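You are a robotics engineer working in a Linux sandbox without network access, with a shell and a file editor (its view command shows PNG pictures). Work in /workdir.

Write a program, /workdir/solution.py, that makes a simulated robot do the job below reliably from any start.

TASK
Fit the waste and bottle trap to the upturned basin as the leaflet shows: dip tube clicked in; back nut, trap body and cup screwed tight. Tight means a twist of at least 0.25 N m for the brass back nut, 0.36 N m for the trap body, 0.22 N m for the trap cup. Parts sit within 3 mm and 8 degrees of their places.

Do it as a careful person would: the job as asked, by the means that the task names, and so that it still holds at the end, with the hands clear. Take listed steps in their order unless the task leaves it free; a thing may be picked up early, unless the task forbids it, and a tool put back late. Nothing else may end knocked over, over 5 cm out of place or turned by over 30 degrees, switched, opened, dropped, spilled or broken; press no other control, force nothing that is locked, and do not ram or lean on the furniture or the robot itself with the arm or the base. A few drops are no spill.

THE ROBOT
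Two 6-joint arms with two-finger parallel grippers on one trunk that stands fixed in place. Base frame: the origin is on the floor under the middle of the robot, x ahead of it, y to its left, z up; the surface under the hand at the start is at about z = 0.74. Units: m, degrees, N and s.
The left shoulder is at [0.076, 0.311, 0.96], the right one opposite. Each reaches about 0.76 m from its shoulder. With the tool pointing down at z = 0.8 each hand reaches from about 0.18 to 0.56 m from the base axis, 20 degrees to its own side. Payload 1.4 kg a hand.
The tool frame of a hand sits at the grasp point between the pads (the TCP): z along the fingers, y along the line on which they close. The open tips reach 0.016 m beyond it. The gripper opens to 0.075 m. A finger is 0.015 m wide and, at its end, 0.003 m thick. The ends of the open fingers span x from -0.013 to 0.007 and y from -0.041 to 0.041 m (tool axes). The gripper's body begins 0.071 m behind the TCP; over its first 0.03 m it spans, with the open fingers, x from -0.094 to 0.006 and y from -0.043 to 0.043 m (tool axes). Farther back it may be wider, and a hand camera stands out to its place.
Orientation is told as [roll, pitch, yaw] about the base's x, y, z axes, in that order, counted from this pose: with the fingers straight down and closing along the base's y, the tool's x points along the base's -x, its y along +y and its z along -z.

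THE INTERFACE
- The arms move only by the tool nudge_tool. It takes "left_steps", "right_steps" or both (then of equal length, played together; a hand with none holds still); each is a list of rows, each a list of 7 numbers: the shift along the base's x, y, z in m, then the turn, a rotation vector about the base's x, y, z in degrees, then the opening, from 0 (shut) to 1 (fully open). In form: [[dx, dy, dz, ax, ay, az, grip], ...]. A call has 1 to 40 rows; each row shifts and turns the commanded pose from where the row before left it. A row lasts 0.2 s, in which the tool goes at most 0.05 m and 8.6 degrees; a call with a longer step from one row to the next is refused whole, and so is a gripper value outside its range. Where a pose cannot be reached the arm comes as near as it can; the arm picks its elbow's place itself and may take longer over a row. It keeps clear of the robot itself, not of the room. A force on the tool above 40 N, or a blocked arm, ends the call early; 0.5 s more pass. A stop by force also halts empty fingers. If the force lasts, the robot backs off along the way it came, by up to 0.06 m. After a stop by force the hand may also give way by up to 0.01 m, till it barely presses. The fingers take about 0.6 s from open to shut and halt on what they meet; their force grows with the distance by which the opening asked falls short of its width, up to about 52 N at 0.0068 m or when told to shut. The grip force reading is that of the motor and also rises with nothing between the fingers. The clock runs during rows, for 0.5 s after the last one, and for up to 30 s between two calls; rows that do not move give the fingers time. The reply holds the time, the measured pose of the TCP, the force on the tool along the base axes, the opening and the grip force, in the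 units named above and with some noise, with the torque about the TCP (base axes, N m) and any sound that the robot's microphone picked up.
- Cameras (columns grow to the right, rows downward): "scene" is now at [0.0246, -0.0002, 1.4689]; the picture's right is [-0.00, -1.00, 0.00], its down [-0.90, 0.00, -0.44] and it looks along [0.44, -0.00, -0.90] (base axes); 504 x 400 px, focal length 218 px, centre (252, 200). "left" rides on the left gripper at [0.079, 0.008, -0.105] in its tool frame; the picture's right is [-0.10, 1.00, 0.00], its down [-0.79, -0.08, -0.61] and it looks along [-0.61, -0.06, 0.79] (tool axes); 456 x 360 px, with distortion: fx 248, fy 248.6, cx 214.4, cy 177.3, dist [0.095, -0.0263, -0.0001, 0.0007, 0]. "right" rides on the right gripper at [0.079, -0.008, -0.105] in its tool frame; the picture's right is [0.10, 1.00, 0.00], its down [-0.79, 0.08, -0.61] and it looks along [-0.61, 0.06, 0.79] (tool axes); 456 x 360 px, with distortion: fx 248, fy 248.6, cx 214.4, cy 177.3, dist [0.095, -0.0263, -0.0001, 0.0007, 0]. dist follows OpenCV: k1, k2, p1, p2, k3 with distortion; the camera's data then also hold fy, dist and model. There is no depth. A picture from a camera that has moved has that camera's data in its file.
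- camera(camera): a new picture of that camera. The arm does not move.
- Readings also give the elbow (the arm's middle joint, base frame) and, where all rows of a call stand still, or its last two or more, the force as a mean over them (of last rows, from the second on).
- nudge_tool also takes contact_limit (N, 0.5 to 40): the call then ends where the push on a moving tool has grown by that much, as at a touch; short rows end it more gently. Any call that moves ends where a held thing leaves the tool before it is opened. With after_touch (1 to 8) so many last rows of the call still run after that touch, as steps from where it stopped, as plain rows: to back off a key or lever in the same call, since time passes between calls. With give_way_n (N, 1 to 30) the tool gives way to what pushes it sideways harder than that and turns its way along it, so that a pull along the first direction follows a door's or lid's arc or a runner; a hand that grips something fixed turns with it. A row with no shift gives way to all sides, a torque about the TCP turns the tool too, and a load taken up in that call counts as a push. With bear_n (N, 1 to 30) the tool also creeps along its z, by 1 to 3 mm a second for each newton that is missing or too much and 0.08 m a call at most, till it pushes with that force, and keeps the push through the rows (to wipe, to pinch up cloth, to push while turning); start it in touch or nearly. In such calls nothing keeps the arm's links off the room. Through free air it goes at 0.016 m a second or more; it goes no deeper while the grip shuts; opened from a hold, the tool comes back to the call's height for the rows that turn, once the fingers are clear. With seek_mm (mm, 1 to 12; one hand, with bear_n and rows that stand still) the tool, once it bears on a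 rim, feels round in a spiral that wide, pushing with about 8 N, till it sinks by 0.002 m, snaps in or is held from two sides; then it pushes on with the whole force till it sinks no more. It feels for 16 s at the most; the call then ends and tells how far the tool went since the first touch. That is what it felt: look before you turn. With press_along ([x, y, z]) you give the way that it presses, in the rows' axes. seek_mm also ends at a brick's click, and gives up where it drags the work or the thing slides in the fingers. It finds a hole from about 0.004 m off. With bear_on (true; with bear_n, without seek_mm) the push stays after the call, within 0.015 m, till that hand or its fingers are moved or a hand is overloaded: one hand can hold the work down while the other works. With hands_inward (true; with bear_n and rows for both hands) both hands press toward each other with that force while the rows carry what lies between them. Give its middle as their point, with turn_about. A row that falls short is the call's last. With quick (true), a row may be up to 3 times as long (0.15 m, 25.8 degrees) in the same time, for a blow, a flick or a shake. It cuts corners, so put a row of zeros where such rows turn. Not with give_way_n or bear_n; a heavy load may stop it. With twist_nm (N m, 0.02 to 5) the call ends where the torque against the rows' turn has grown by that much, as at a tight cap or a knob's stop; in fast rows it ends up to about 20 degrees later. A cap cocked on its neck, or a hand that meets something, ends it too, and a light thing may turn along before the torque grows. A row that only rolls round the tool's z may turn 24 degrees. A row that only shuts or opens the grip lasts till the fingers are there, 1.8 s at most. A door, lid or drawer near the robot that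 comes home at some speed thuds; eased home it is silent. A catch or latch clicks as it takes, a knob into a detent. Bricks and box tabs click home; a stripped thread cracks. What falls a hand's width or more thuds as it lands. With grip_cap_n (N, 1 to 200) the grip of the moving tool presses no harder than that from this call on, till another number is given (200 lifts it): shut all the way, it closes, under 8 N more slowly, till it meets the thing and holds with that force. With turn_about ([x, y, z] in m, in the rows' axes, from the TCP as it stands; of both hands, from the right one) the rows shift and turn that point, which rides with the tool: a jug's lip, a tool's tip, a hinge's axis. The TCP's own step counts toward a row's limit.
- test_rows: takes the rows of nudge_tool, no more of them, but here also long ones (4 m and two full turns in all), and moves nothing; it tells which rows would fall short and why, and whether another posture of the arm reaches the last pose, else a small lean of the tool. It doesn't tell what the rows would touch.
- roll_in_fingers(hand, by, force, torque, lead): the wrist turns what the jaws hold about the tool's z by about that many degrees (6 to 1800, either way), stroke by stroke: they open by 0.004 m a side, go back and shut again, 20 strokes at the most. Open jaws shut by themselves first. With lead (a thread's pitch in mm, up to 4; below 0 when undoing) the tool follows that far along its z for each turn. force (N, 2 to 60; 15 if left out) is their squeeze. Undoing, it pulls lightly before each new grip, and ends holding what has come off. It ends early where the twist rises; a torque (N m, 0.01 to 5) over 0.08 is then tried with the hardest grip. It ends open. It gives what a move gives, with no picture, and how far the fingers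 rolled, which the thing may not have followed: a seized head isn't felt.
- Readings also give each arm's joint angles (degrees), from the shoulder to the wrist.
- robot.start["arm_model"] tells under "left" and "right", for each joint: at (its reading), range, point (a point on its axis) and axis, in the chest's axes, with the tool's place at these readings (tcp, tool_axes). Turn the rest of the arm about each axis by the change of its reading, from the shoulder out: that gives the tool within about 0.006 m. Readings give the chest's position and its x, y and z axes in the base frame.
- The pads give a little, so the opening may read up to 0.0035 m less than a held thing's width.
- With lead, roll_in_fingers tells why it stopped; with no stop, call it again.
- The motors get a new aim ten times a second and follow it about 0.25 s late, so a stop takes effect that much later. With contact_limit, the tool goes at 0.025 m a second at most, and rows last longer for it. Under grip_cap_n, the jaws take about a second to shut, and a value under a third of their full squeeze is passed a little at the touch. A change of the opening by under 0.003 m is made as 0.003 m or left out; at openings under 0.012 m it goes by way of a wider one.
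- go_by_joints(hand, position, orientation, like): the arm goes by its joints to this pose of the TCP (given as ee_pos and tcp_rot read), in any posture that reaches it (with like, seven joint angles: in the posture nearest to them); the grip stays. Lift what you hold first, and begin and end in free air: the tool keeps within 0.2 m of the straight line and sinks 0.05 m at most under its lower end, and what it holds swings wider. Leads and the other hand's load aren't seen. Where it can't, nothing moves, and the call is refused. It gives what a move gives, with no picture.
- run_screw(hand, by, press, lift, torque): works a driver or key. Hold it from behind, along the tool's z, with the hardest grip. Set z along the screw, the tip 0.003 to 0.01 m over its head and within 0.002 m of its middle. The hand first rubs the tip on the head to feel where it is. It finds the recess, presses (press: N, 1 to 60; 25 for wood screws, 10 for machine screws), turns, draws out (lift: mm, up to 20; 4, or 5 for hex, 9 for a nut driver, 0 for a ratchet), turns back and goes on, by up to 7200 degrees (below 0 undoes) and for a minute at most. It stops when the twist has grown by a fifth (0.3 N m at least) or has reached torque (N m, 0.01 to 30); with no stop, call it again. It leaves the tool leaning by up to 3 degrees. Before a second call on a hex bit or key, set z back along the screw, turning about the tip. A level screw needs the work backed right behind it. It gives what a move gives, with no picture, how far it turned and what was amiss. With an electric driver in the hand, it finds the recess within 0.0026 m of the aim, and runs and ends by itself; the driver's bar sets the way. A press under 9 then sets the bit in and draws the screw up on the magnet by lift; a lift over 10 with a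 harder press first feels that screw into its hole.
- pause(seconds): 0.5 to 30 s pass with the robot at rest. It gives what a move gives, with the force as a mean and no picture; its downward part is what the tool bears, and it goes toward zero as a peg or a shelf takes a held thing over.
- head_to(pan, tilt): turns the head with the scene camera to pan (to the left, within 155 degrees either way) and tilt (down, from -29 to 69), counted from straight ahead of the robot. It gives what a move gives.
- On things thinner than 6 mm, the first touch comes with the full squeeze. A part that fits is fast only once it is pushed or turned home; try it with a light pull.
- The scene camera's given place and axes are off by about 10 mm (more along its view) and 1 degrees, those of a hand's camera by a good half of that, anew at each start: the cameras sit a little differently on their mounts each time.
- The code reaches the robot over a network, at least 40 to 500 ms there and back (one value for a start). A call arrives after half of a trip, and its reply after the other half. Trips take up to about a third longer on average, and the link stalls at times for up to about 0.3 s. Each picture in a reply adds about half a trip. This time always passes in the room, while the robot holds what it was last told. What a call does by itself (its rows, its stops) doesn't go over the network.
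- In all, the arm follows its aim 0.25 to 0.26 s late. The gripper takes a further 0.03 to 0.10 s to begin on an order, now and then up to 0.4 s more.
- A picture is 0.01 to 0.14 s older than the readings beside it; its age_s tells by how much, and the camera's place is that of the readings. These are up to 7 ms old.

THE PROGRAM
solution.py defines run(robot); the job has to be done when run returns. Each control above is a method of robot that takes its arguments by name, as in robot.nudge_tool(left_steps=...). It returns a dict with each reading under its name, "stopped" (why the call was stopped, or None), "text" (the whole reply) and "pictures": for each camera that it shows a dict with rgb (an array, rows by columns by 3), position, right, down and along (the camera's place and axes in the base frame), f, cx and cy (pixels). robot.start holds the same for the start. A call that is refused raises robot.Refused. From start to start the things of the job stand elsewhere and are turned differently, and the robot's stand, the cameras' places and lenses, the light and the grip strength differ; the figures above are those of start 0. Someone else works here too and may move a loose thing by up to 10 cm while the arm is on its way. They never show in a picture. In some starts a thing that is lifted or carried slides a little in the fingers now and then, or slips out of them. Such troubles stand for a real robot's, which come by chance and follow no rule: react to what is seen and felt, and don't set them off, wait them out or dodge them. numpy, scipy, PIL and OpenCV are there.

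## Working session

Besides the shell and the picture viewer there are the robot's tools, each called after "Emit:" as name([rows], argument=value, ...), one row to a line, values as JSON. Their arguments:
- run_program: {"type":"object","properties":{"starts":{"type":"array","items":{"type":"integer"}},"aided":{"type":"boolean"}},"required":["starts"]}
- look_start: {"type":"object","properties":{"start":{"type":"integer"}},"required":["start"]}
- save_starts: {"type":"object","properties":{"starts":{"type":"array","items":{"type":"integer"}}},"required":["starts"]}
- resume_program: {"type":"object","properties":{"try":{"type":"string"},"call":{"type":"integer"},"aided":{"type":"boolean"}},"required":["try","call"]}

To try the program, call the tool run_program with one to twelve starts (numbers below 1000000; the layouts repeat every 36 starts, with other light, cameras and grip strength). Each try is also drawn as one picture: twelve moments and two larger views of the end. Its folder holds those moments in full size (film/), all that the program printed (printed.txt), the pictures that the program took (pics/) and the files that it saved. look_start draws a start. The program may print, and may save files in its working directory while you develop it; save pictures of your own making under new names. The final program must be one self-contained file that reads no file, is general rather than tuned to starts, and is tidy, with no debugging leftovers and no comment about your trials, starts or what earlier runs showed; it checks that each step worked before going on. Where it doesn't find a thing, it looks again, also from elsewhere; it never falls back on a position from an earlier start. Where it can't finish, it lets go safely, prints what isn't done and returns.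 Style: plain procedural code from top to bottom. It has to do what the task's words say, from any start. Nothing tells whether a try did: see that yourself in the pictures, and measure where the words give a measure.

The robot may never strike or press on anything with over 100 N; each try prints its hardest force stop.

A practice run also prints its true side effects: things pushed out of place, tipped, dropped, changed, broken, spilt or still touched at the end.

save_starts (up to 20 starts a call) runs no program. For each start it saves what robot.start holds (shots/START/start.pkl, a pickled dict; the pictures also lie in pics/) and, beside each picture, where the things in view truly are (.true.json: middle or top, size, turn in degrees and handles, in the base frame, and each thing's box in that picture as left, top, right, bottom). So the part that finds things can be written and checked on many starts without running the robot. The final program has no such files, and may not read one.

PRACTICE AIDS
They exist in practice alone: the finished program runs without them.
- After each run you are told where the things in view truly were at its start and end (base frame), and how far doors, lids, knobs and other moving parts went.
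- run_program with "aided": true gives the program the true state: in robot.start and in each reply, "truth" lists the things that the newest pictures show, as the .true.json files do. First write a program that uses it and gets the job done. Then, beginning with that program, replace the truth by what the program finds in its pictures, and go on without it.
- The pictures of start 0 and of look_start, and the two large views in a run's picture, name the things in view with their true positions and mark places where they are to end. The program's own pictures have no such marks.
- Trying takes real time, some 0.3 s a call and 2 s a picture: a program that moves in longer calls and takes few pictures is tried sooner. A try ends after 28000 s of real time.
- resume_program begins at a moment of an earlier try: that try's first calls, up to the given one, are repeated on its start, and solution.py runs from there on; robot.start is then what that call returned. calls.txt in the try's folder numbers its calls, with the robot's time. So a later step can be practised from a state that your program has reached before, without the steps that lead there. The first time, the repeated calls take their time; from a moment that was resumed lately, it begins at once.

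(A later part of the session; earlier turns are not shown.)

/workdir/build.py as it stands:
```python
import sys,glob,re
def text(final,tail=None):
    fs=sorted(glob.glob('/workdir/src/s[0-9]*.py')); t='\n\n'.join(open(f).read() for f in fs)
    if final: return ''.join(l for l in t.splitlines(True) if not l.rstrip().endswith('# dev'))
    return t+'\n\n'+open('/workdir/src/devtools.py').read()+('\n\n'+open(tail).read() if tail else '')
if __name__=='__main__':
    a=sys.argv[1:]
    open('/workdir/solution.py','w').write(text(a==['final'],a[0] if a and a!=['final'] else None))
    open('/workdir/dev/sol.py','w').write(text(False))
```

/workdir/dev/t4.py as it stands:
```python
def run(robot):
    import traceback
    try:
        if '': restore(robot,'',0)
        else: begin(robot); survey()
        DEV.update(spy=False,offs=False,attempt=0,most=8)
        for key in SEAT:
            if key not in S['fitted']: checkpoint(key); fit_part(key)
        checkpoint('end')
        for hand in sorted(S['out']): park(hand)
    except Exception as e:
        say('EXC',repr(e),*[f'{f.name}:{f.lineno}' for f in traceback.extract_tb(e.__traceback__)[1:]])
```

View /workdir/dev/z.png

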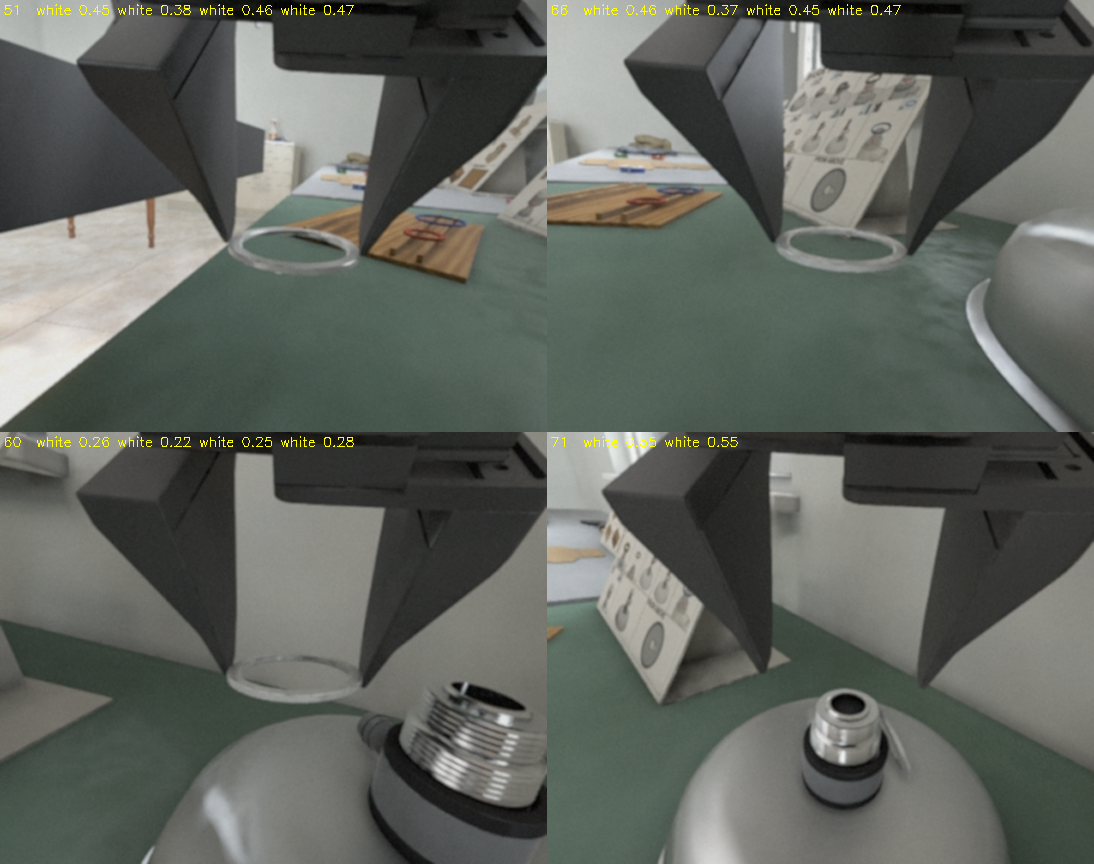

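```bash
cd /workdir; ls runs | tail -15; wc -l src/*.py; cat sm.sh; cat ex.sh; cat mk.sh
```

```text
088_start67
088_start71
089_start52
090_start37
090_start38
090_start39
090_start40
090_start41
090_start42
090_start43
090_start46
090_start47
090_start53
090_start59
090_start64
    66 src/devtools.py
   339 src/s1_arm.py
   447 src/s2_vision.py
   160 src/s3_room.py
   410 src/s4_find.py
   233 src/s5_grasp.py
   268 src/s6_handle.py
   437 src/s7_fit.py
   121 src/s9_run.py
  2481 total
#!/bin/bash
# sm.sh N : one summary per last N runs
for R in $(ls -d /workdir/runs/* | tail -${1:-1}); do echo "$(basename $R): $(grep -E '^==|TROUBLE|^EXC|seated.*False' $R/log.txt | grep -v '== retry' | sed -E 's/== (first |second )?([a-z]+) call ([0-9]+) t.*/\2@\3/; s/ TROUBLE (the )?(.*)/<\2>/; s/ out of the fingers//; s/ seated.*False.*/<unseated>/' | uniq -c | sed -E 's/^ +1 //; s/^ +([0-9]+) /\1x/' | tr '\n' ' ' | cut -c1-${2:-520})"; done
#!/bin/bash
# ex.sh RUN from-regex lines [exclude] [width] [skip]
R=$(ls -d /workdir/runs/$1 | tail -1); awk "/$2/{f=1} f" $R/log.txt | grep -vE "^== retry|way score|${4:-^zzz}" | sed -E 's/ +/ /g; s/approached as far as the arm can//; s/np.float32//g; s/the fingers//' | cut -c1-${5:-100} | tail -n +${6:-1} | head -${3:-30}
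#!/bin/bash
# mk.sh RUN CALL  -> dev build resuming from that checkpoint ; mk.sh -> from the start
cd /workdir
cat > dev/t4.py <<EOT
def run(robot):
    import traceback
    try:
        if '$1': restore(robot,'$1',${2:-0})
        else: begin(robot); survey()
        DEV.update(spy=${SPY:-True},offs=${OFFS:-False},attempt=${3:-0},most=${MOST:-5})
        for key in SEAT:
            if key not in S['fitted']: checkpoint(key); fit_part(key)
        checkpoint('end')
        for hand in sorted(S['out']): park(hand)
    except Exception as e:
        say('EXC',repr(e),*[f'{f.name}:{f.lineno}' for f in traceback.extract_tb(e.__traceback__)[1:]])
EOT
python3 build.py dev/t4.py
```

```bash
cd /workdir; cat src/s1_arm.py
```

```text
"""Fits the waste and the bottle trap to the upturned basin, in the leaflet's order."""
import cv2
import numpy as np
from scipy.optimize import least_squares
from scipy.spatial.transform import Rotation

UP = np.array([0.0, 0.0, 1.0])
TABLE = 0.74
OPEN = 0.075
SIDE = {'left': 1.0, 'right': -1.0}
S = {}  # what is known of the robot and the table


# ---------------------------------------------------------------- geometry

def unit(v):
    return v / np.linalg.norm(v, axis=-1, keepdims=True).clip(1e-12)


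def turn(v):
    v = np.asarray(v, float)
    return Rotation.from_rotvec(v.reshape(-1, 3)).as_matrix().reshape(v.shape + (3,))


def turn_of(R):
    return Rotation.from_matrix(R).as_rotvec()


def yawed(degrees):
    a = np.radians(np.asarray(degrees, float))
    c, s, zero = np.cos(a), np.sin(a), np.zeros_like(a)
    return np.stack([c, -s, zero, s, c, zero, zero, zero, zero + 1], -1).reshape(a.shape + (3, 3))


def yaw_of(v):
    return np.degrees(np.arctan2(v[..., 1], v[..., 0]))


def lean_of(v):
    """Degrees between a direction and the vertical."""
    return np.degrees(np.arccos(abs(v[..., 2]).clip(0, 1)))


def angle_between(u, v):
    return np.degrees(np.arccos(np.clip(u @ v, -1, 1)))


def wrap(degrees):
    return (degrees + 180) % 360 - 180


def apply(R, v):
    return (R @ np.asarray(v)[..., None])[..., 0]


def apart(a, b):
    """Distance as seen from above."""
    return np.linalg.norm((a - b)[..., :2], axis=-1)


def at_height(p, z):
    return p * [1, 1, 0] + np.asarray(z)[..., None] * UP


def combine(*values):
    """Every combination of the given values, as one flat array for each."""
    return [grid.ravel() for grid in np.meshgrid(*[np.asarray(v, float) for v in values])]


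# ---------------------------------------------------------------- arm model

DOWN_POSE = np.diag([-1.0, 1.0, -1.0])
SHOULDER = {hand: np.array([0.06, 0.3 * side, 0.96]) for hand, side in SIDE.items()}
UPPER, FORE, FORE_BEND, WRIST = 0.264, np.hypot(0.245, 0.06), np.arctan2(0.06, 0.245), 0.074
ROLL_TO_TCP = np.array([0.044, 0.0, 0.1663])
Q_LOW = np.radians([-148, -88, 24, -88, 2, -118])
Q_HIGH = np.radians([173, 118, 175, 88, 178, 118])
# usual size of an arm's errors: joint zeros, tool offset, sag, and the pixels by which glare narrows the waste's bore
ERROR_SCALE = np.r_[np.radians([0.7, 2.5, 2.5, 3, 1.5, 2]), [0.001] * 3, np.radians([1.5, 1, 1]), 0.25]


def tilted(heading, tilt):
    """Tool axes with the closing line level and the fingers leaning toward the heading."""
    return yawed(heading) @ turn(np.radians(np.asarray(tilt, float))[..., None] * [0, -1, 0]) @ DOWN_POSE


def heading_of(R):
    return wrap(yaw_of(R[..., 1]) - 90)


def bearing(hand, p):
    return yaw_of(p - SHOULDER[hand])


def arm_points(hand, q):
    """Elbow, wrist and the centre of the hand's joints. Joints: swing, shoulder, elbow, pitch, lean, roll."""
    swing, shoulder, elbow, wrist = np.moveaxis(q, -1, 0)[:4]
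    fore, pitch = shoulder + elbow - np.pi / 2 - FORE_BEND, shoulder + elbow + wrist - np.pi
    out = 0.02 + np.cumsum([UPPER * np.sin(shoulder), FORE * np.cos(fore), -WRIST * np.sin(pitch)], 0)
    z = np.cumsum([UPPER * np.cos(shoulder), -FORE * np.sin(fore), -WRIST * np.cos(pitch)], 0)
    return SHOULDER[hand] + np.stack([out * np.cos(swing), out * np.sin(swing), z], -1)


def forward(hand, q):
    angles = np.stack([q[..., 0], q[..., 1:4].sum(-1) - np.pi, np.pi / 2 - q[..., 4]], -1)
    R = Rotation.from_euler('ZYX', angles.reshape(-1, 3)).as_matrix().reshape(angles.shape + (3,))
    R = R @ yawed(-np.degrees(q[..., 5])) @ DOWN_POSE
    return arm_points(hand, q)[2] + R @ ROLL_TO_TCP, R


def inverse(hand, p, R):
    centre = p - R @ ROLL_TO_TCP - SHOULDER[hand]
    swing = yaw_of(centre)
    M = yawed(-swing) @ R @ DOWN_POSE
    pitch = np.arctan2(M[..., 0, 2], M[..., 2, 2])
    pitch = np.where(pitch > 2, pitch - 2 * np.pi, pitch)
    out = np.hypot(centre[..., 0], centre[..., 1]) - 0.02 + WRIST * np.sin(pitch)
    z = centre[..., 2] + WRIST * np.cos(pitch)
    bend = np.arccos(np.clip((out ** 2 + z ** 2 - UPPER ** 2 - FORE ** 2) / (2 * UPPER * FORE), -1, 1))
    shoulder = np.arctan2(out, z) - np.arctan2(FORE * np.sin(bend), UPPER + FORE * np.cos(bend))
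    elbow = bend + FORE_BEND
    lean = np.pi / 2 + np.arcsin(np.clip(M[..., 1, 2], -1, 1))
    roll = -np.arctan2(M[..., 1, 0], M[..., 1, 1])
    return np.stack([np.radians(swing), shoulder, elbow, pitch + np.pi - shoulder - elbow, lean, roll], -1)


def margin(q):
    return np.degrees(np.minimum(q - Q_LOW, Q_HIGH - q).min(-1))


def joint_error(q, errors):
    """What the joints truly differ from their readings: zero offsets and sag under the arm's weight."""
    d = np.zeros_like(q) + errors[:6]
    d[..., 1] += errors[9] * np.sin(q[..., 1])
    d[..., 2] += errors[10] * np.sin(q[..., 1] + q[..., 2] - FORE_BEND)
    d[..., 3] += errors[11] * np.sin(q[..., 1:4].sum(-1)) * np.sin(q[..., 4])
    return d


def true_pose(hand, q, errors=None):
    errors = S['errors'][hand] if errors is None else errors
    p, R = forward(hand, q + joint_error(q, errors))
    return p + R @ errors[6:9], R


def solve(hand, p, R):
    """Joint readings at which the tool truly has this pose."""
    errors = S['errors'][hand]
    q = inverse(hand, p - R @ errors[6:9], R)
    return q - joint_error(q - joint_error(q, errors), errors)


def read_pose(hand, reply=None):
    reply = reply or S['reply']
    R = Rotation.from_euler('xyz', reply[hand + '_tcp_rot'], degrees=True).as_matrix() @ DOWN_POSE
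    return np.array(reply[hand + '_ee_pos'], float), R


def joints(hand):
    return inverse(hand, *read_pose(hand))


def pose(hand):
    return true_pose(hand, joints(hand))


def width(hand):
    return S['reply'][hand + '_grip_width']


def twist(hand):
    """Torque that resists a clockwise turn about the vertical through the tool."""
    return S['reply'][hand + '_wrist_torque'][2]


# ---------------------------------------------------------------- moving

SAG = np.radians([0, -0.21, -0.17, 0, 0, 0])
FRICTION = np.radians([0.42, -0.08, 0.99, 0.86, 0.81, 0.69])
FRICTION_PER_METRE = np.radians([0, 3.66, 0, 0, 0, 0])
STIFFNESS = np.array([80, 80, 80, 10, 10, 10])  # N m per radian
LEAST_MOVE = np.radians([1.0, -1.2, 1.5, -1.5, 1.5, 1.5])


def anchor(hand):
    """Stops, limits and long moves leave the commanded pose only roughly known: set it to the measured one."""
    reply = S['reply']
    try:
        DEV['calls'] += 1  # dev
        S['reply'] = S['robot'].go_by_joints(hand=hand, position=reply[hand + '_ee_pos'], orientation=reply[hand + '_tcp_rot'],
                                             like=reply[hand + '_joint angles'])
    except S['robot'].Refused:
        say('   anchor refused')  # dev
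        return
    S['sent'][hand] = read_pose(hand, reply)
    say('   anchor', mm(read_pose(hand)[0] - S['sent'][hand][0]), S['reply']['stopped']) if S['reply']['stopped'] or np.linalg.norm(read_pose(hand)[0] - S['sent'][hand][0]) > 0.003 else None  # dev
    S['adrift'].discard(hand)


def send(hand, aims, rest=3, **options):
    """Play joint aims as rows of the tool, in whole tenths of a mm. False if the arm was stopped or fell short."""
    if hand in S['adrift'] and len(aims):
        anchor(hand)
    rows = []
    for aim in aims:
        (p0, R0), (p, R) = S['sent'][hand], forward(hand, aim)
        shift, rotation = p - p0, np.degrees(turn_of(R @ R0.T))
        n = int(max(np.linalg.norm(shift) / 0.049, np.linalg.norm(rotation) / 8.5)) + 1
        shift, rotation = np.round(shift / n, 4), np.round(rotation / n, 2)
        rows += [[*shift.tolist(), *rotation.tolist(), S['grip'][hand]]] * n
        S['sent'][hand] = p0 + n * shift, turn(np.radians(n * rotation)) @ R0
    rows += [[0, 0, 0, 0, 0, 0, S['grip'][hand]]] * rest
    S['heard'] = ''
    for first in range(0, len(rows), 40):
        reply = S['reply'] = S['robot'].nudge_tool(**{hand + '_steps': rows[first:first + 40]}, **options)
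        note(reply)  # dev
        S['heard'] += reply['text']
        if reply['stopped'] or 'as far as the arm can' in reply['text']:
            S['sent'][hand], S['lead'][hand] = read_pose(hand), np.zeros(6)
            S['adrift'].add(hand)
            if hand in S['held'] and 'left the tool' in reply['text']:
                check_held(hand)
            return False
    return True


def follow(hand, qs, bias=0.0, **options):
    """Go through joint postures, leading each joint by as much as friction makes it trail."""
    last, lead, aims = joints(hand), S['lead'][hand], []
    for q, extra in zip(qs, bias + 0 * qs):
        step = np.where(abs(q - last) > np.radians(0.04), q - last, 0)
        friction = FRICTION + FRICTION_PER_METRE * apart(arm_points(hand, q)[2], SHOULDER[hand])
        lead = np.where(step != 0, SAG + np.sign(step) * friction, lead)
        last = last + step
        aims.append(q + lead + extra)
    S['lead'][hand] = lead
    return send(hand, aims, **options)


def go(hand, p, R, step=0.01, **options):
    """Go in a straight line."""
    p0, R0 = pose(hand)
    v = turn_of(R @ R0.T)
    n = int(max(np.linalg.norm(p - p0) / step, np.degrees(np.linalg.norm(v)) / 6)) + 1
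    u = np.arange(1, n + 1)[:, None] / n
    qs = solve(hand, p0 + u * (p - p0), turn(u * v) @ R0)
    return follow(hand, qs.clip(Q_LOW + 0.03, Q_HIGH - 0.03), **options)


def lift(hand, height):
    p, R = pose(hand)
    return go(hand, p + UP * height, R)


def helix(p, R, axis, degrees, rises):
    """A pose turned about a vertical axis and raised."""
    Y = yawed(degrees)
    return axis + apply(Y, p - axis) + np.asarray(rises)[..., None] * UP, Y @ R


def stroke(hand, p, R, axis, straight=0.0, bias=0.0, size=1.0):
    """Rise and come down to a pose with a slight turn about a vertical axis, the last stretch straight.

    Every joint then ends a move of its own, so none sticks. Gives by how much the joints missed the pose.
    """
    rises = np.linspace(straight + 0.03 * size, 0, int(straight / 0.005) + 11)
    share = (rises - straight).clip(0) / (0.03 * size)
    for twirl in (15, 7, -7, 0):
        qs = solve(hand, *helix(p, R, axis, share * twirl * size, rises))
        if margin(qs).min() > 2:
            break
    span = qs[0] - solve(hand, p + UP * straight, R)
    way = np.sign(np.where(abs(span) > np.radians(0.3) * size, span, LEAST_MOVE))
    qs += share[:, None] * (way * np.maximum(abs(span), abs(LEAST_MOVE) * max(size, 0.5)) - span)
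    p0, R0 = pose(hand)
    up = qs[rises > min(p0[2] - p[2] + 0.004, rises[0] - 0.001)][::3][::-1]
    if apart(p0, p) > 0.012 and p0[2] < p[2] + rises[0]:
        up = solve(hand, at_height(p0, p[2] + rises[0]), R0)[None]
    follow(hand, np.vstack([up, qs[:1], qs]).clip(Q_LOW + 0.03, Q_HIGH - 0.03), bias)
    dump('strokes', (hand, qs[-1], qs[-1] - joints(hand), bias + 0 * span, span, straight, twirl, p - pose(hand)[0]))  # dev
    return qs[-1] - joints(hand)


def come_to(hand, p, R, axis, straight, bias, tolerance, size=1.0):
    """Stroke down to a pose till the hand is there, ready to go on along that axis. bias: how a like stroke missed.

    Gives how far off the hand has ended.
    """
    needs, blocked, anchored = [bias], 0, False
    for tries in range(8):
        bias = np.mean(needs, 0).clip(-0.025, 0.025)
        needs.append(bias + stroke(hand, p, R, axis, straight, bias, size))
        off = (pose(hand)[0] + pose(hand)[1] @ (R.T @ (axis - p)) - axis) * [1, 1, 0.6]
        say('    off', mm(off)) if np.linalg.norm(off) > tolerance and DEV.get('offs') else None  # dev
        blocked = blocked + 1 if off[2] > 0.004 else 0
        if np.linalg.norm(off) < tolerance + 0.00015 * tries or S['reply']['stopped'] or blocked == 3:
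            break
        if abs(needs[-1]).max() > 0.03 and not anchored:  # more than friction accounts for
            say('    reanchor', np.degrees(needs[-1]).round(1))  # dev
            S['adrift'].add(hand)
            needs, anchored = [np.zeros(6)], True
    say('    OFF', mm(off), np.degrees(bias).round(1)) if np.linalg.norm(off) > tolerance + 0.00015 * tries else None  # dev
    S['line'] = dict(p=p, R=R, axis=axis, bias=np.mean(needs, 0).clip(-0.025, 0.025))
    return np.linalg.norm(off)


def spiral(hand, degrees, depth, force=0.0, **options):
    """Go on clockwise about the axis and down it, leading the joints for a push straight down."""
    line, n = S['line'], int(max(abs(degrees) / 3.2, abs(depth) / 0.003, force / 3)) + 1
    u = np.arange(1, n + 1) / n
    p, R = helix(line['p'], line['R'], line['axis'], -degrees * u, -depth * u)
    qs = solve(hand, p, R).clip(Q_LOW + 0.02, Q_HIGH - 0.02)
    rise = (forward(hand, qs[:, None] + 1e-5 * np.eye(6))[0] - forward(hand, qs)[0][:, None])[..., 2] / 1e-5
    push = line.get('force', 0) + u * (force - line.get('force', 0))
    done = follow(hand, qs, line['bias'] - push[:, None] * rise / STIFFNESS, **options)
    line.update(zip('pR', (p[-1], R[-1]) if done else pose(hand)), force=force * done)
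    S['touched'] += 1
    return done


def held_up_by(hand):
    """How far the hand is above where it was told to be."""
    return pose(hand)[0][2] - S['line']['p'][2]


def set_grip(hand, opening, force=200, rows=4):
    S['grip'][hand] = float(np.clip(opening / OPEN, 0, 1))
    send(hand, [], rest=rows, grip_cap_n=force)
    return width(hand)


def squeeze(hand, opening, force):
    """Close on something soft, and wait till the fingers have come to rest."""
    before = set_grip(hand, opening, force, 6)
    for _ in range(4):
        if before - set_grip(hand, opening, force, 2) < 0.0004:
            break
        before = width(hand)
    return width(hand)
```

```bash
cd /workdir; cat src/s6_handle.py src/s9_run.py
```

```text
# ---------------------------------------------------------------- taking and putting down

def held_shape(hand):
    name = kind(S['held'][hand][0])
    oval = name in SQUEEZED and width(hand) < ACROSS[name] - 0.005
    flat = (width(hand) + (-0.0006 if name == 'red' else 0.0005)) / ACROSS[name] if oval else 1
    return [dict(s, oval=np.array([1, flat, 1])) for s in SHAPE[name]]


def held_pose(hand):
    (p, R), (_, c, A) = pose(hand), S['held'][hand]
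    return p + R @ c, R @ A


def is_threaded(hand):
    """Whether a ring is held that is already round the stack."""
    key, c = S['held'][hand][0], held_pose(hand)[0]
    return key in STEP and width(hand) > 0.054 and apart(c, on_axis(0)) < 0.015 and c[2] < on_axis(TOP[key] - 0.004)[2]


def fit_held(view, hand, deep):
    """Fit the held part in the tool's axes: near where it was, then as it may have slid or tipped between the pads."""
    (key, c, A), p, R = S['held'][hand], view['p'], view['R']
    own, pad = dict(view, eye=(view['eye'] - p) @ R, axes=view['axes'] @ R), np.array([0, 0, 0.01])
    others = [(shape, (c1 - p) @ R, R.T @ A1) for shape, c1, A1 in stack() if apart(c1, p) < 0.05]
    searches = [[((0, -3.5, 3.5), 0.006, deep)], [((-8, 8, -16, 16), 0.006, 0.0015)],
                [((0, -12, 12, -25, 25, -40, 40), 0.018, 0.012), ((0, -3.5, 3.5), 0.005, 0.004)],
                [((-55, 55, -70, 70, -85, 85), 0.018, 0.012), ((0, -3.5, 3.5), 0.005, 0.004)]]
    name, fit = kind(key), dict(match=0, c=c, A=A)
    for steps in searches[:3 + (name in DROOP)]:
        new = dict(c=c, A=A)
        for tips, span, deep in steps:
            poses = [(pad + Y @ (new['c'] - pad), Y @ new['A']) for Y in turn(np.radians(tips)[:, None] * [0, 1, 0])]
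            new = locate(own, name, poses, span, ([0.004, 0.0008, 0.004], [1.5, 5, 3], deep), others, held_shape(hand))
        change = angle_between(new['A'][:, 2], A[:, 2]) / 200 + 8 * np.linalg.norm(new['c'] - c)
        between = abs(new['c'][1] - c[1]) < (0.008 if name in DROOP else 0.004)
        if between and new['match'] > max(fit['match'] + 0.02 + 0.04 * len(steps[1:]), min(0.5, 0.28 + change)):
            fit = new
        if fit['match'] > 0.5:
            break
    return dict(fit, seen=fit['match'] > 0.3 and colour_fits(own, name, fit))


def check_held(hand, view=None, deep=0.0007):
    """See how the part sits in the fingers. Gives by how many degrees it has tipped in them."""
    key, c, A = S['held'][hand]
    view = view or look(hand)
    fit = fit_held(view, hand, deep)
    tipped = angle_between(fit['A'][:, 2], A[:, 2])
    say('  held', view['n'], '%.2f' % fit['match'], mm(fit['c'] - c), 'tip %.1f w %.1f' % (tipped, width(hand) * 1e3), '' if fit['seen'] else 'unseen')  # dev
    if width(hand) < S['across'] - 0.006 and not (fit['seen'] and kind(key) in SQUEEZED):
        S['trail'][key].append(held_pose(hand)[0])
        del S['held'][hand]
        raise RuntimeError(f'the {key} slipped out of the fingers')
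    if fit['seen']:
        S['held'][hand] = key, fit['c'], fit['A']
        S['trail'][key][-1:] = [held_pose(hand)[0]]
    return tipped * fit['seen']


def squeeze_for(name):
    """The opening that holds a soft ring: narrower each time it has been left behind."""
    return SQUEEZED[name] - (0.0007 if name == 'blue' else 0.0012) * np.clip(len(S['failed']) - 1, 0, 3)


def close_on(hand, key, across, least=0.0):
    """Shut the fingers on a part, and note how it is held."""
    name, (p, R) = kind(key), pose(hand)
    opening = max(squeeze_for(name), least) if name in SQUEEZED else 0
    if name == 'blue':  # only a slow grip stops exactly, and the fingers must still pass the tube
        set_grip(hand, opening + 0.009)
        set_grip(hand, opening, 4, 7)
    reached = squeeze(hand, opening, FORCE[name]) if opening else set_grip(hand, 0, FORCE[name], 6)
    if min(abs(reached - across), abs(reached - (opening or across))) > 0.0045:
        say('  bad width', width(hand))  # dev
        set_grip(hand, opening_for(across))
        return False
    c, A = S['things'].pop(key)
    S['trail'][key] = [c, c]
    if name in SQUEEZED:
        A = A @ yawed(yaw_of(A.T @ R[:, 1]) - 90)
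    S['held'][hand], S['across'] = (key, (c - p) @ R, R.T @ A), across
    return True


def let_go(hand, rise):
    key = S['held'][hand][0]
    S['things'][key] = held_pose(hand)
    del S['held'][hand]
    set_grip(hand, opening_for(S['across']))
    S['adrift'].add(hand)
    S['touched'] += 1
    if rise:
        lift(hand, rise)


def reach_down(key, grasp):
    """How far the open fingers reach below the top of a part that they are about to grasp."""
    fingers = in_room(finger_points(opening_for(grasp['across'])), *tool_at(grasp['hold'], *S['things'][key]))
    return part_points(kind(key), *S['things'][key])[:, 2].max() - fingers[:, 2].min()


def doubt(key):
    """Forget a part's pose. What has twice been taken for it in vain is not believed again."""
    place = S['things'].pop(key)[0]
    S['mirages'].append(place)
    S['trail'][key].append(place)


def reach_over(key):
    """Plan a move and bring the hand over the part, till the part is seen where the plan took it to be."""
    shunned = dict.fromkeys(SIDE, 0)
    for _ in range(6):
        if key not in S['things']:
            find_again(key)
        grasp, place = plan_move(key, shunned)
        if not grasp:
            doubt(key)
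            raise RuntimeError(f'the {key} is out of reach')
        hand, (c, A) = grasp['hand'], grasp['part']
        shunned = {other: 10 * (other != hand) for other in SIDE}  # each hand sees the part a little elsewhere
        S['things'][key], S['visit'] = (c, A), S['visit'] + 1
        S['grip'][hand] = opening_for(grasp['across']) / OPEN
        p, R = tool_at(grasp['hold'], c, A)
        planned = posture_cost(hand, p, R)
        hover = p + at_height(unit(at_height(R[:, 0], 0)) * np.array([0.025, 0.012, 0])[:, None], max(0.045, reach_down(key, grasp) + 0.03))
        free = np.minimum(ease(hand, hover, np.tile(R, (3, 1, 1))) / 3, gap_to_plate(hover + R @ S['mount'][hand][0]) / 0.06)
        move_to(hand, hover[free.clip(None, 1).argmax()], R)
        if not sight(look(hand), key, 0.03):
            doubt(key)
        elif (apart(S['things'][key][0], c) < 0.012 and np.linalg.norm(turn_of(S['things'][key][1] @ A.T)) < 0.2
              and posture_cost(hand, *tool_at(grasp['hold'], *S['things'][key])) < planned + 6):
            return grasp, place
    raise RuntimeError(f'the {key} does not stay where it is seen')


def pick(key, grasp, stay):
    """Grasp a part and lift it; with stay, a ring that hangs on the stack is kept there."""
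    hand, name, straight = grasp['hand'], kind(key), reach_down(key, grasp)
    p, R = tool_at(grasp['hold'], *S['things'][key])
    bias = stroke(hand, p + UP * max(0.015, straight + 0.005), R, p, np.clip(straight - 0.015, 0, 0.012))
    if not sight(look(hand), key, 0.01):
        lift(hand, 0.04)
        raise RuntimeError(f'the {key} is no longer under the hand')
    p, R = tool_at(grasp['hold'], *S['things'][key])
    fingers = in_room(finger_points(grasp['across']), p, R)
    touch = min(gap_to_ground(fingers).min(), distance(SHAPE['basin'], *S['things']['basin'], fingers).min()) < 0.0015
    S['failed'].append(R)
    for higher in (0, 0.0025):
        if come_to(hand, p + UP * (0.003 * touch + higher), R, p, straight, 0.6 * bias, 0.0014) > 0.004:
            lift(hand, 0.05)
            raise RuntimeError(f'the hand does not get down to the {key}')
        if touch:
            spiral(hand, 0, 0.0045 + 0.0015 * min(3, len(S['failed']) - 1 + (p[2] > RAIL_TOP + 0.03)))
        if close_on(hand, key, grasp['across'], 0 if touch else PAST_RAILS):
            break
    else:
        lift(hand, 0.05)
        raise RuntimeError(f'the fingers missed the {key}')
    _, c, A = S['held'][hand]
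    S['held'][hand] = key, c + [0, grasp['hold'][0][1] - c[1], 0], A
    if stay and is_threaded(hand):
        return
    if key in THREAD_START and apart(p + R @ c, on_axis(0)) < 0.006 and is_fast(hand):
        leave_on_thread(hand, np.clip((p + R @ c - on_axis(0))[2], SEAT[key], THREAD_START[key]))
        raise RuntimeError(f'the {key} is on its thread already')
    for rise in (0.009, 0.014, 0.019) if name == 'red' and not touch else ():
        go(hand, p + UP * rise, R, step=0.005, rest=0)
        if squeeze(hand, squeeze_for(name), FORCE[name]) < squeeze_for(name) + 0.0016:
            break
        say('  rails', width(hand))  # dev
        set_grip(hand, PAST_RAILS, FORCE[name])  # the fingers were still beside the rails
    if 0.025 < apart(p + R @ c, on_axis(0)) < 0.06 and lean_of((R @ A)[:, 2]) > 20:  # it may hang on the collar's spigot
        p = p + 0.02 * unit(at_height(p + R @ c - on_axis(0), 0.02))
        go(hand, p, R, step=0.005, rest=0)
    over_stack = (TOP[key] + 0.02 - (p + R @ c)[2]) * (apart(p, on_axis(0)) < 0.05)
    go(hand, p + UP * max(0.05, over_stack), R, step=0.007)
    tipped = check_held(hand, deep=0.0015)
    if name in SQUEEZED and (tipped > 9 or S['held'][hand][1][0] > 0.008):
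        set_aside(hand)
        raise RuntimeError(f'the {key} was held too loosely')
    S['failed'].pop()


def put_down(hand, c, A):
    key = S['held'][hand][0]
    p, R = tool_at(S['held'][hand][1:], c, A)
    move_to(hand, p + UP * 0.045, R)
    check_held(hand)
    p, R = tool_at(S['held'][hand][1:], c, A)
    come_to(hand, p + UP * 0.004, R, c, 0, 0.6 * stroke(hand, p + UP * 0.016, R, c), 0.0025)
    spiral(hand, 0, 0.0055)
    let_go(hand, 0.05)
    S['things'][key] = laid_flat(kind(key), *S['things'][key])


def set_aside(hand):
    """Put what a hand holds down on a free spot."""
    key, c, A = S['held'][hand]
    if kind(key) in ('tube', 'cup'):
        A = A @ yawed(yaw_of(-A[2]) - 90)
    S['held'][hand], S['things'][key] = (key, c, A), (held_pose(hand)[0], np.eye(3))
    _, grasp, *place = plan_shift(key, [dict(hand=hand, cost=0, across=S['across'], hold=(c, A))])
    del S['things'][key]
    if not grasp:
        raise RuntimeError(f'there is no room to put the {key} down')
    put_down(hand, *place)


def sits_firmly(hand):
    """Whether a part is still deep and straight enough in the fingers to be fitted."""
    key, c, A = S['held'][hand]
    height, tips = HEIGHT[kind(key)], ((finger_points(width(hand))[:, :3] - c) @ A[:, 2]).min()
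    return height - tips > min(0.005, height / 2) and fitting_cost(hand, key, (c, A)) < 100


def take(key):
    """Get a part into a hand that can fit it, standing it up or passing it over on the way. Gives that hand."""
    for _ in range(5):
        grasp, place = reach_over(key)
        pick(key, grasp, not place)
        if not place:
            return grasp['hand']
        put_down(grasp['hand'], *place)
    raise RuntimeError(f'no good grasp of the {key} was found')


def without_known(view):
    covered = np.max([shadow(view, SHAPE[kind(key)], *S['things'][key]) for key in S['things'] if key != 'basin'], 0)
    return dict(view, free=view['free'] * (1 - cv2.dilate(covered, np.ones((5, 5)))))


def look_for(key, place):
    place = at_height(place, level_at(place))
    view, fallen = view_of(place, 0.28), any(apart(place, lost) < 0.25 for lost in S['trail'][key])
    groups = ways_to_fall(kind(key), place) if fallen else [ways_to_rest(kind(key), place)]
    return view and recognise(without_known(view), [(key, poses) for poses in groups], 0.1)


def look_on_basin(key):
    """Look whether a part hangs on the stack, leans on it or lies beside it."""
    beside = [(key, poses) for poses in ways_to_fall(kind(key), on_axis(SEAT['first rubber']))]
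    for hand in nearer_hands(on_axis(0)):
        for reach, side, slant in ((0.17, 50, 45), (0.17, -45, 45), (0.22, 0, 10)):
            view = look_at(hand, on_axis(TOP[key] - 0.025), reach, side, slant)
            if view and (recognise(view, [(key, ways_to_hang(key))], 0.025, stack())
                         or recognise(without_known(view), beside, 0.09)):
                return True
    return False


def find_again(key):
    """Look for a part where it was last seen or lost, then where the head sees something, then everywhere."""
    say(' find again', key, *[mm(p) for p in S['trail'][key][::-1][:4]])  # dev
    S['visit'] += 1
    trail, axis = [], on_axis(TABLE)
    for place in reversed(S['trail'][key]):
        if all(apart(place, other) > 0.06 for other in trail):
            trail.append(place)
    on_basin = [apart(place, axis) < 0.12 for place in trail[:4]]
    for place, there in zip(trail, on_basin):
        if look_on_basin(key) if there else look_for(key, follow_board(place) if level_at(place) == RAIL_TOP else place):
            return
    overview()
    beside = list(axis + 0.17 * yawed(np.arange(0, 360, 60))[..., 0]) * any(on_basin)
    everywhere = sorted(GRID[25:150:35, 60:-60:40].reshape(-1, 3), key=lambda p: apart(p, (trail + [axis])[0]))
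    if not any(look_for(key, place) for place in likely_places()[:4] + beside + everywhere) and not look_on_basin(key):
        raise RuntimeError(f'the {key} was not found')
# ---------------------------------------------------------------- the job

LIES_UNDER = dict(body='red', cup='blue')  # a ring that a miss with the next part may knock off its seat


def begin(robot):
    S.clear()
    S.update({'robot': robot, 'reply': robot.start, 'out': set(SIDE), 'adrift': set(), 'sent': {}, 'lead': {}, 'grip': {}, 'mount': {},
              'told mount': {}, 'errors': {hand: 0 * ERROR_SCALE for hand in SIDE}, 'head shift': np.zeros(3),
              'sightings': [], 'visit': 0, 'touched': 0, 'surveyed': False, 'things': {}, 'held': {}, 'fitted': [],
              'foot': None, 'trail': {key: [] for key in SEAT}, 'mirages': [], 'board': (UP * 0.5, np.eye(3)),
              'clutter': [(np.zeros(GRID.shape[:2]), WASTE_TOP)]})
    for hand in SIDE:
        view, (p, R) = make_view(robot.start['pictures'][hand]), read_pose(hand)
        S['sent'][hand], S['lead'][hand], S['grip'][hand] = (p, R), np.zeros(6), 1.0
        S['told mount'][hand] = (view['eye'] - p) @ R, view['axes'] @ R
        S['mount'][hand] = find_mount(hand, [view])


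def stand_back(key):
    """Get the hands off the work. A part that is not on its thread stays in the fingers."""
    for hand in sorted(S['out']):
        if hand not in S['held']:
            set_grip(hand, max(0.068, width(hand)))
        elif S['foot']:
            let_go(hand, 0)
        X = in_room(load_points(hand), *pose(hand))
        top = np.where(apart(X, on_axis(0)) < 0.06, TOP[key] + HEIGHT[kind(key)] * (hand not in S['held']), TABLE + 0.03)
        lift(hand, max(0.005, (top + 0.02 - X[:, 2]).max()))


def set_on(hand, key):
    if key in THREAD_START:
        start_thread(hand, key)
    elif key == 'red':
        lay_red(hand)
    elif key == 'tube':
        click_tube(hand)
    else:
        slide_on(hand, key)


def try_part(key, attempt):
    """One attempt at a part, from wherever the last one left it. True once it is seen in its place."""
    if attempt:
        stand_back(key)
    if attempt and S['foot'] and not sits_at(key, S['foot']):
        S['foot'] = None
        S['trail'][key].append(S['things'].pop(key)[0])
    knocked = attempt and key in LIES_UNDER and not S['foot'] and not sits_at(LIES_UNDER[key], SEAT[LIES_UNDER[key]])
    for hand in list(S['held']):
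        check_held(hand)
        if knocked or not sits_firmly(hand) or attempt % 4 == 0:
            set_aside(hand)
    if knocked:
        refit(LIES_UNDER[key])
    dropped_on = attempt and not S['held'] and key not in S['things'] and apart(S['trail'][key][-1], on_axis(0)) < 0.03
    if dropped_on and key in THREAD_START and sits_at(key, THREAD_START[key]):
        S['foot'] = THREAD_START[key]
    elif dropped_on and key not in ('tube', *THREAD_START) and sits_at(key, SEAT[key]):
        return True
    if not S['foot']:
        set_on(next(iter(S['held']), None) or take(key), key)
    if key in THREAD_START:
        screw(key)
    if sits_at(key, SEAT[key]):
        return True
    S['things'].pop(key, None)
    S['foot'] = None
    S['trail'][key].append(on_axis(SEAT[key]))
    return False


def refit(key):
    S['trail'][key] = [S['things'].pop(key)[0]]
    S['fitted'].remove(key)
    fit_part(key, 1)


def fit_part(key, first=0):
    S.update(misses=0, failed=[], higher=0.0, mirages=[])
    for attempt in range(first, 12):
        attempt += DEV.pop('attempt', 0)  # dev
        try:
            if try_part(key, attempt):
                S['fitted'].append(key)
                S['foot'] = None
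                return
        except Exception as trouble:
            say(' TROUBLE', trouble if type(trouble) is RuntimeError else 'BUG ' + where(trouble))  # dev
            checkpoint('retry ' + key)  # dev
            dev_stop() if attempt + 1 >= DEV.get('most', 99) else None  # dev
            if str(trouble).endswith(('was not found', 'could not be fitted')):
                raise
    raise RuntimeError(f'the {key} could not be fitted')


def clear_hands(key):
    """Let go of whatever is still held, and take the arms away."""
    for step in (lambda: stand_back(key), lambda: [set_aside(hand) for hand in list(S['held'])]):
        try:
            step()
        except Exception as trouble:
            print(f'While letting go: {trouble}.')
    for hand in sorted(S['out']):
        park(hand)


def run(robot):
    begin(robot)
    try:
        survey()
        for key in SEAT:
            fit_part(key)
        print('All parts are fitted; the nut, the trap body and the cup are tight.')
    except Exception as trouble:
        left = [key for key in SEAT if key not in S['fitted']]
        print(f'Stopped: {trouble}. Not fitted: {", ".join(left)}.')
        clear_hands(left[0])
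    for hand in sorted(S['out']):
        park(hand)
```

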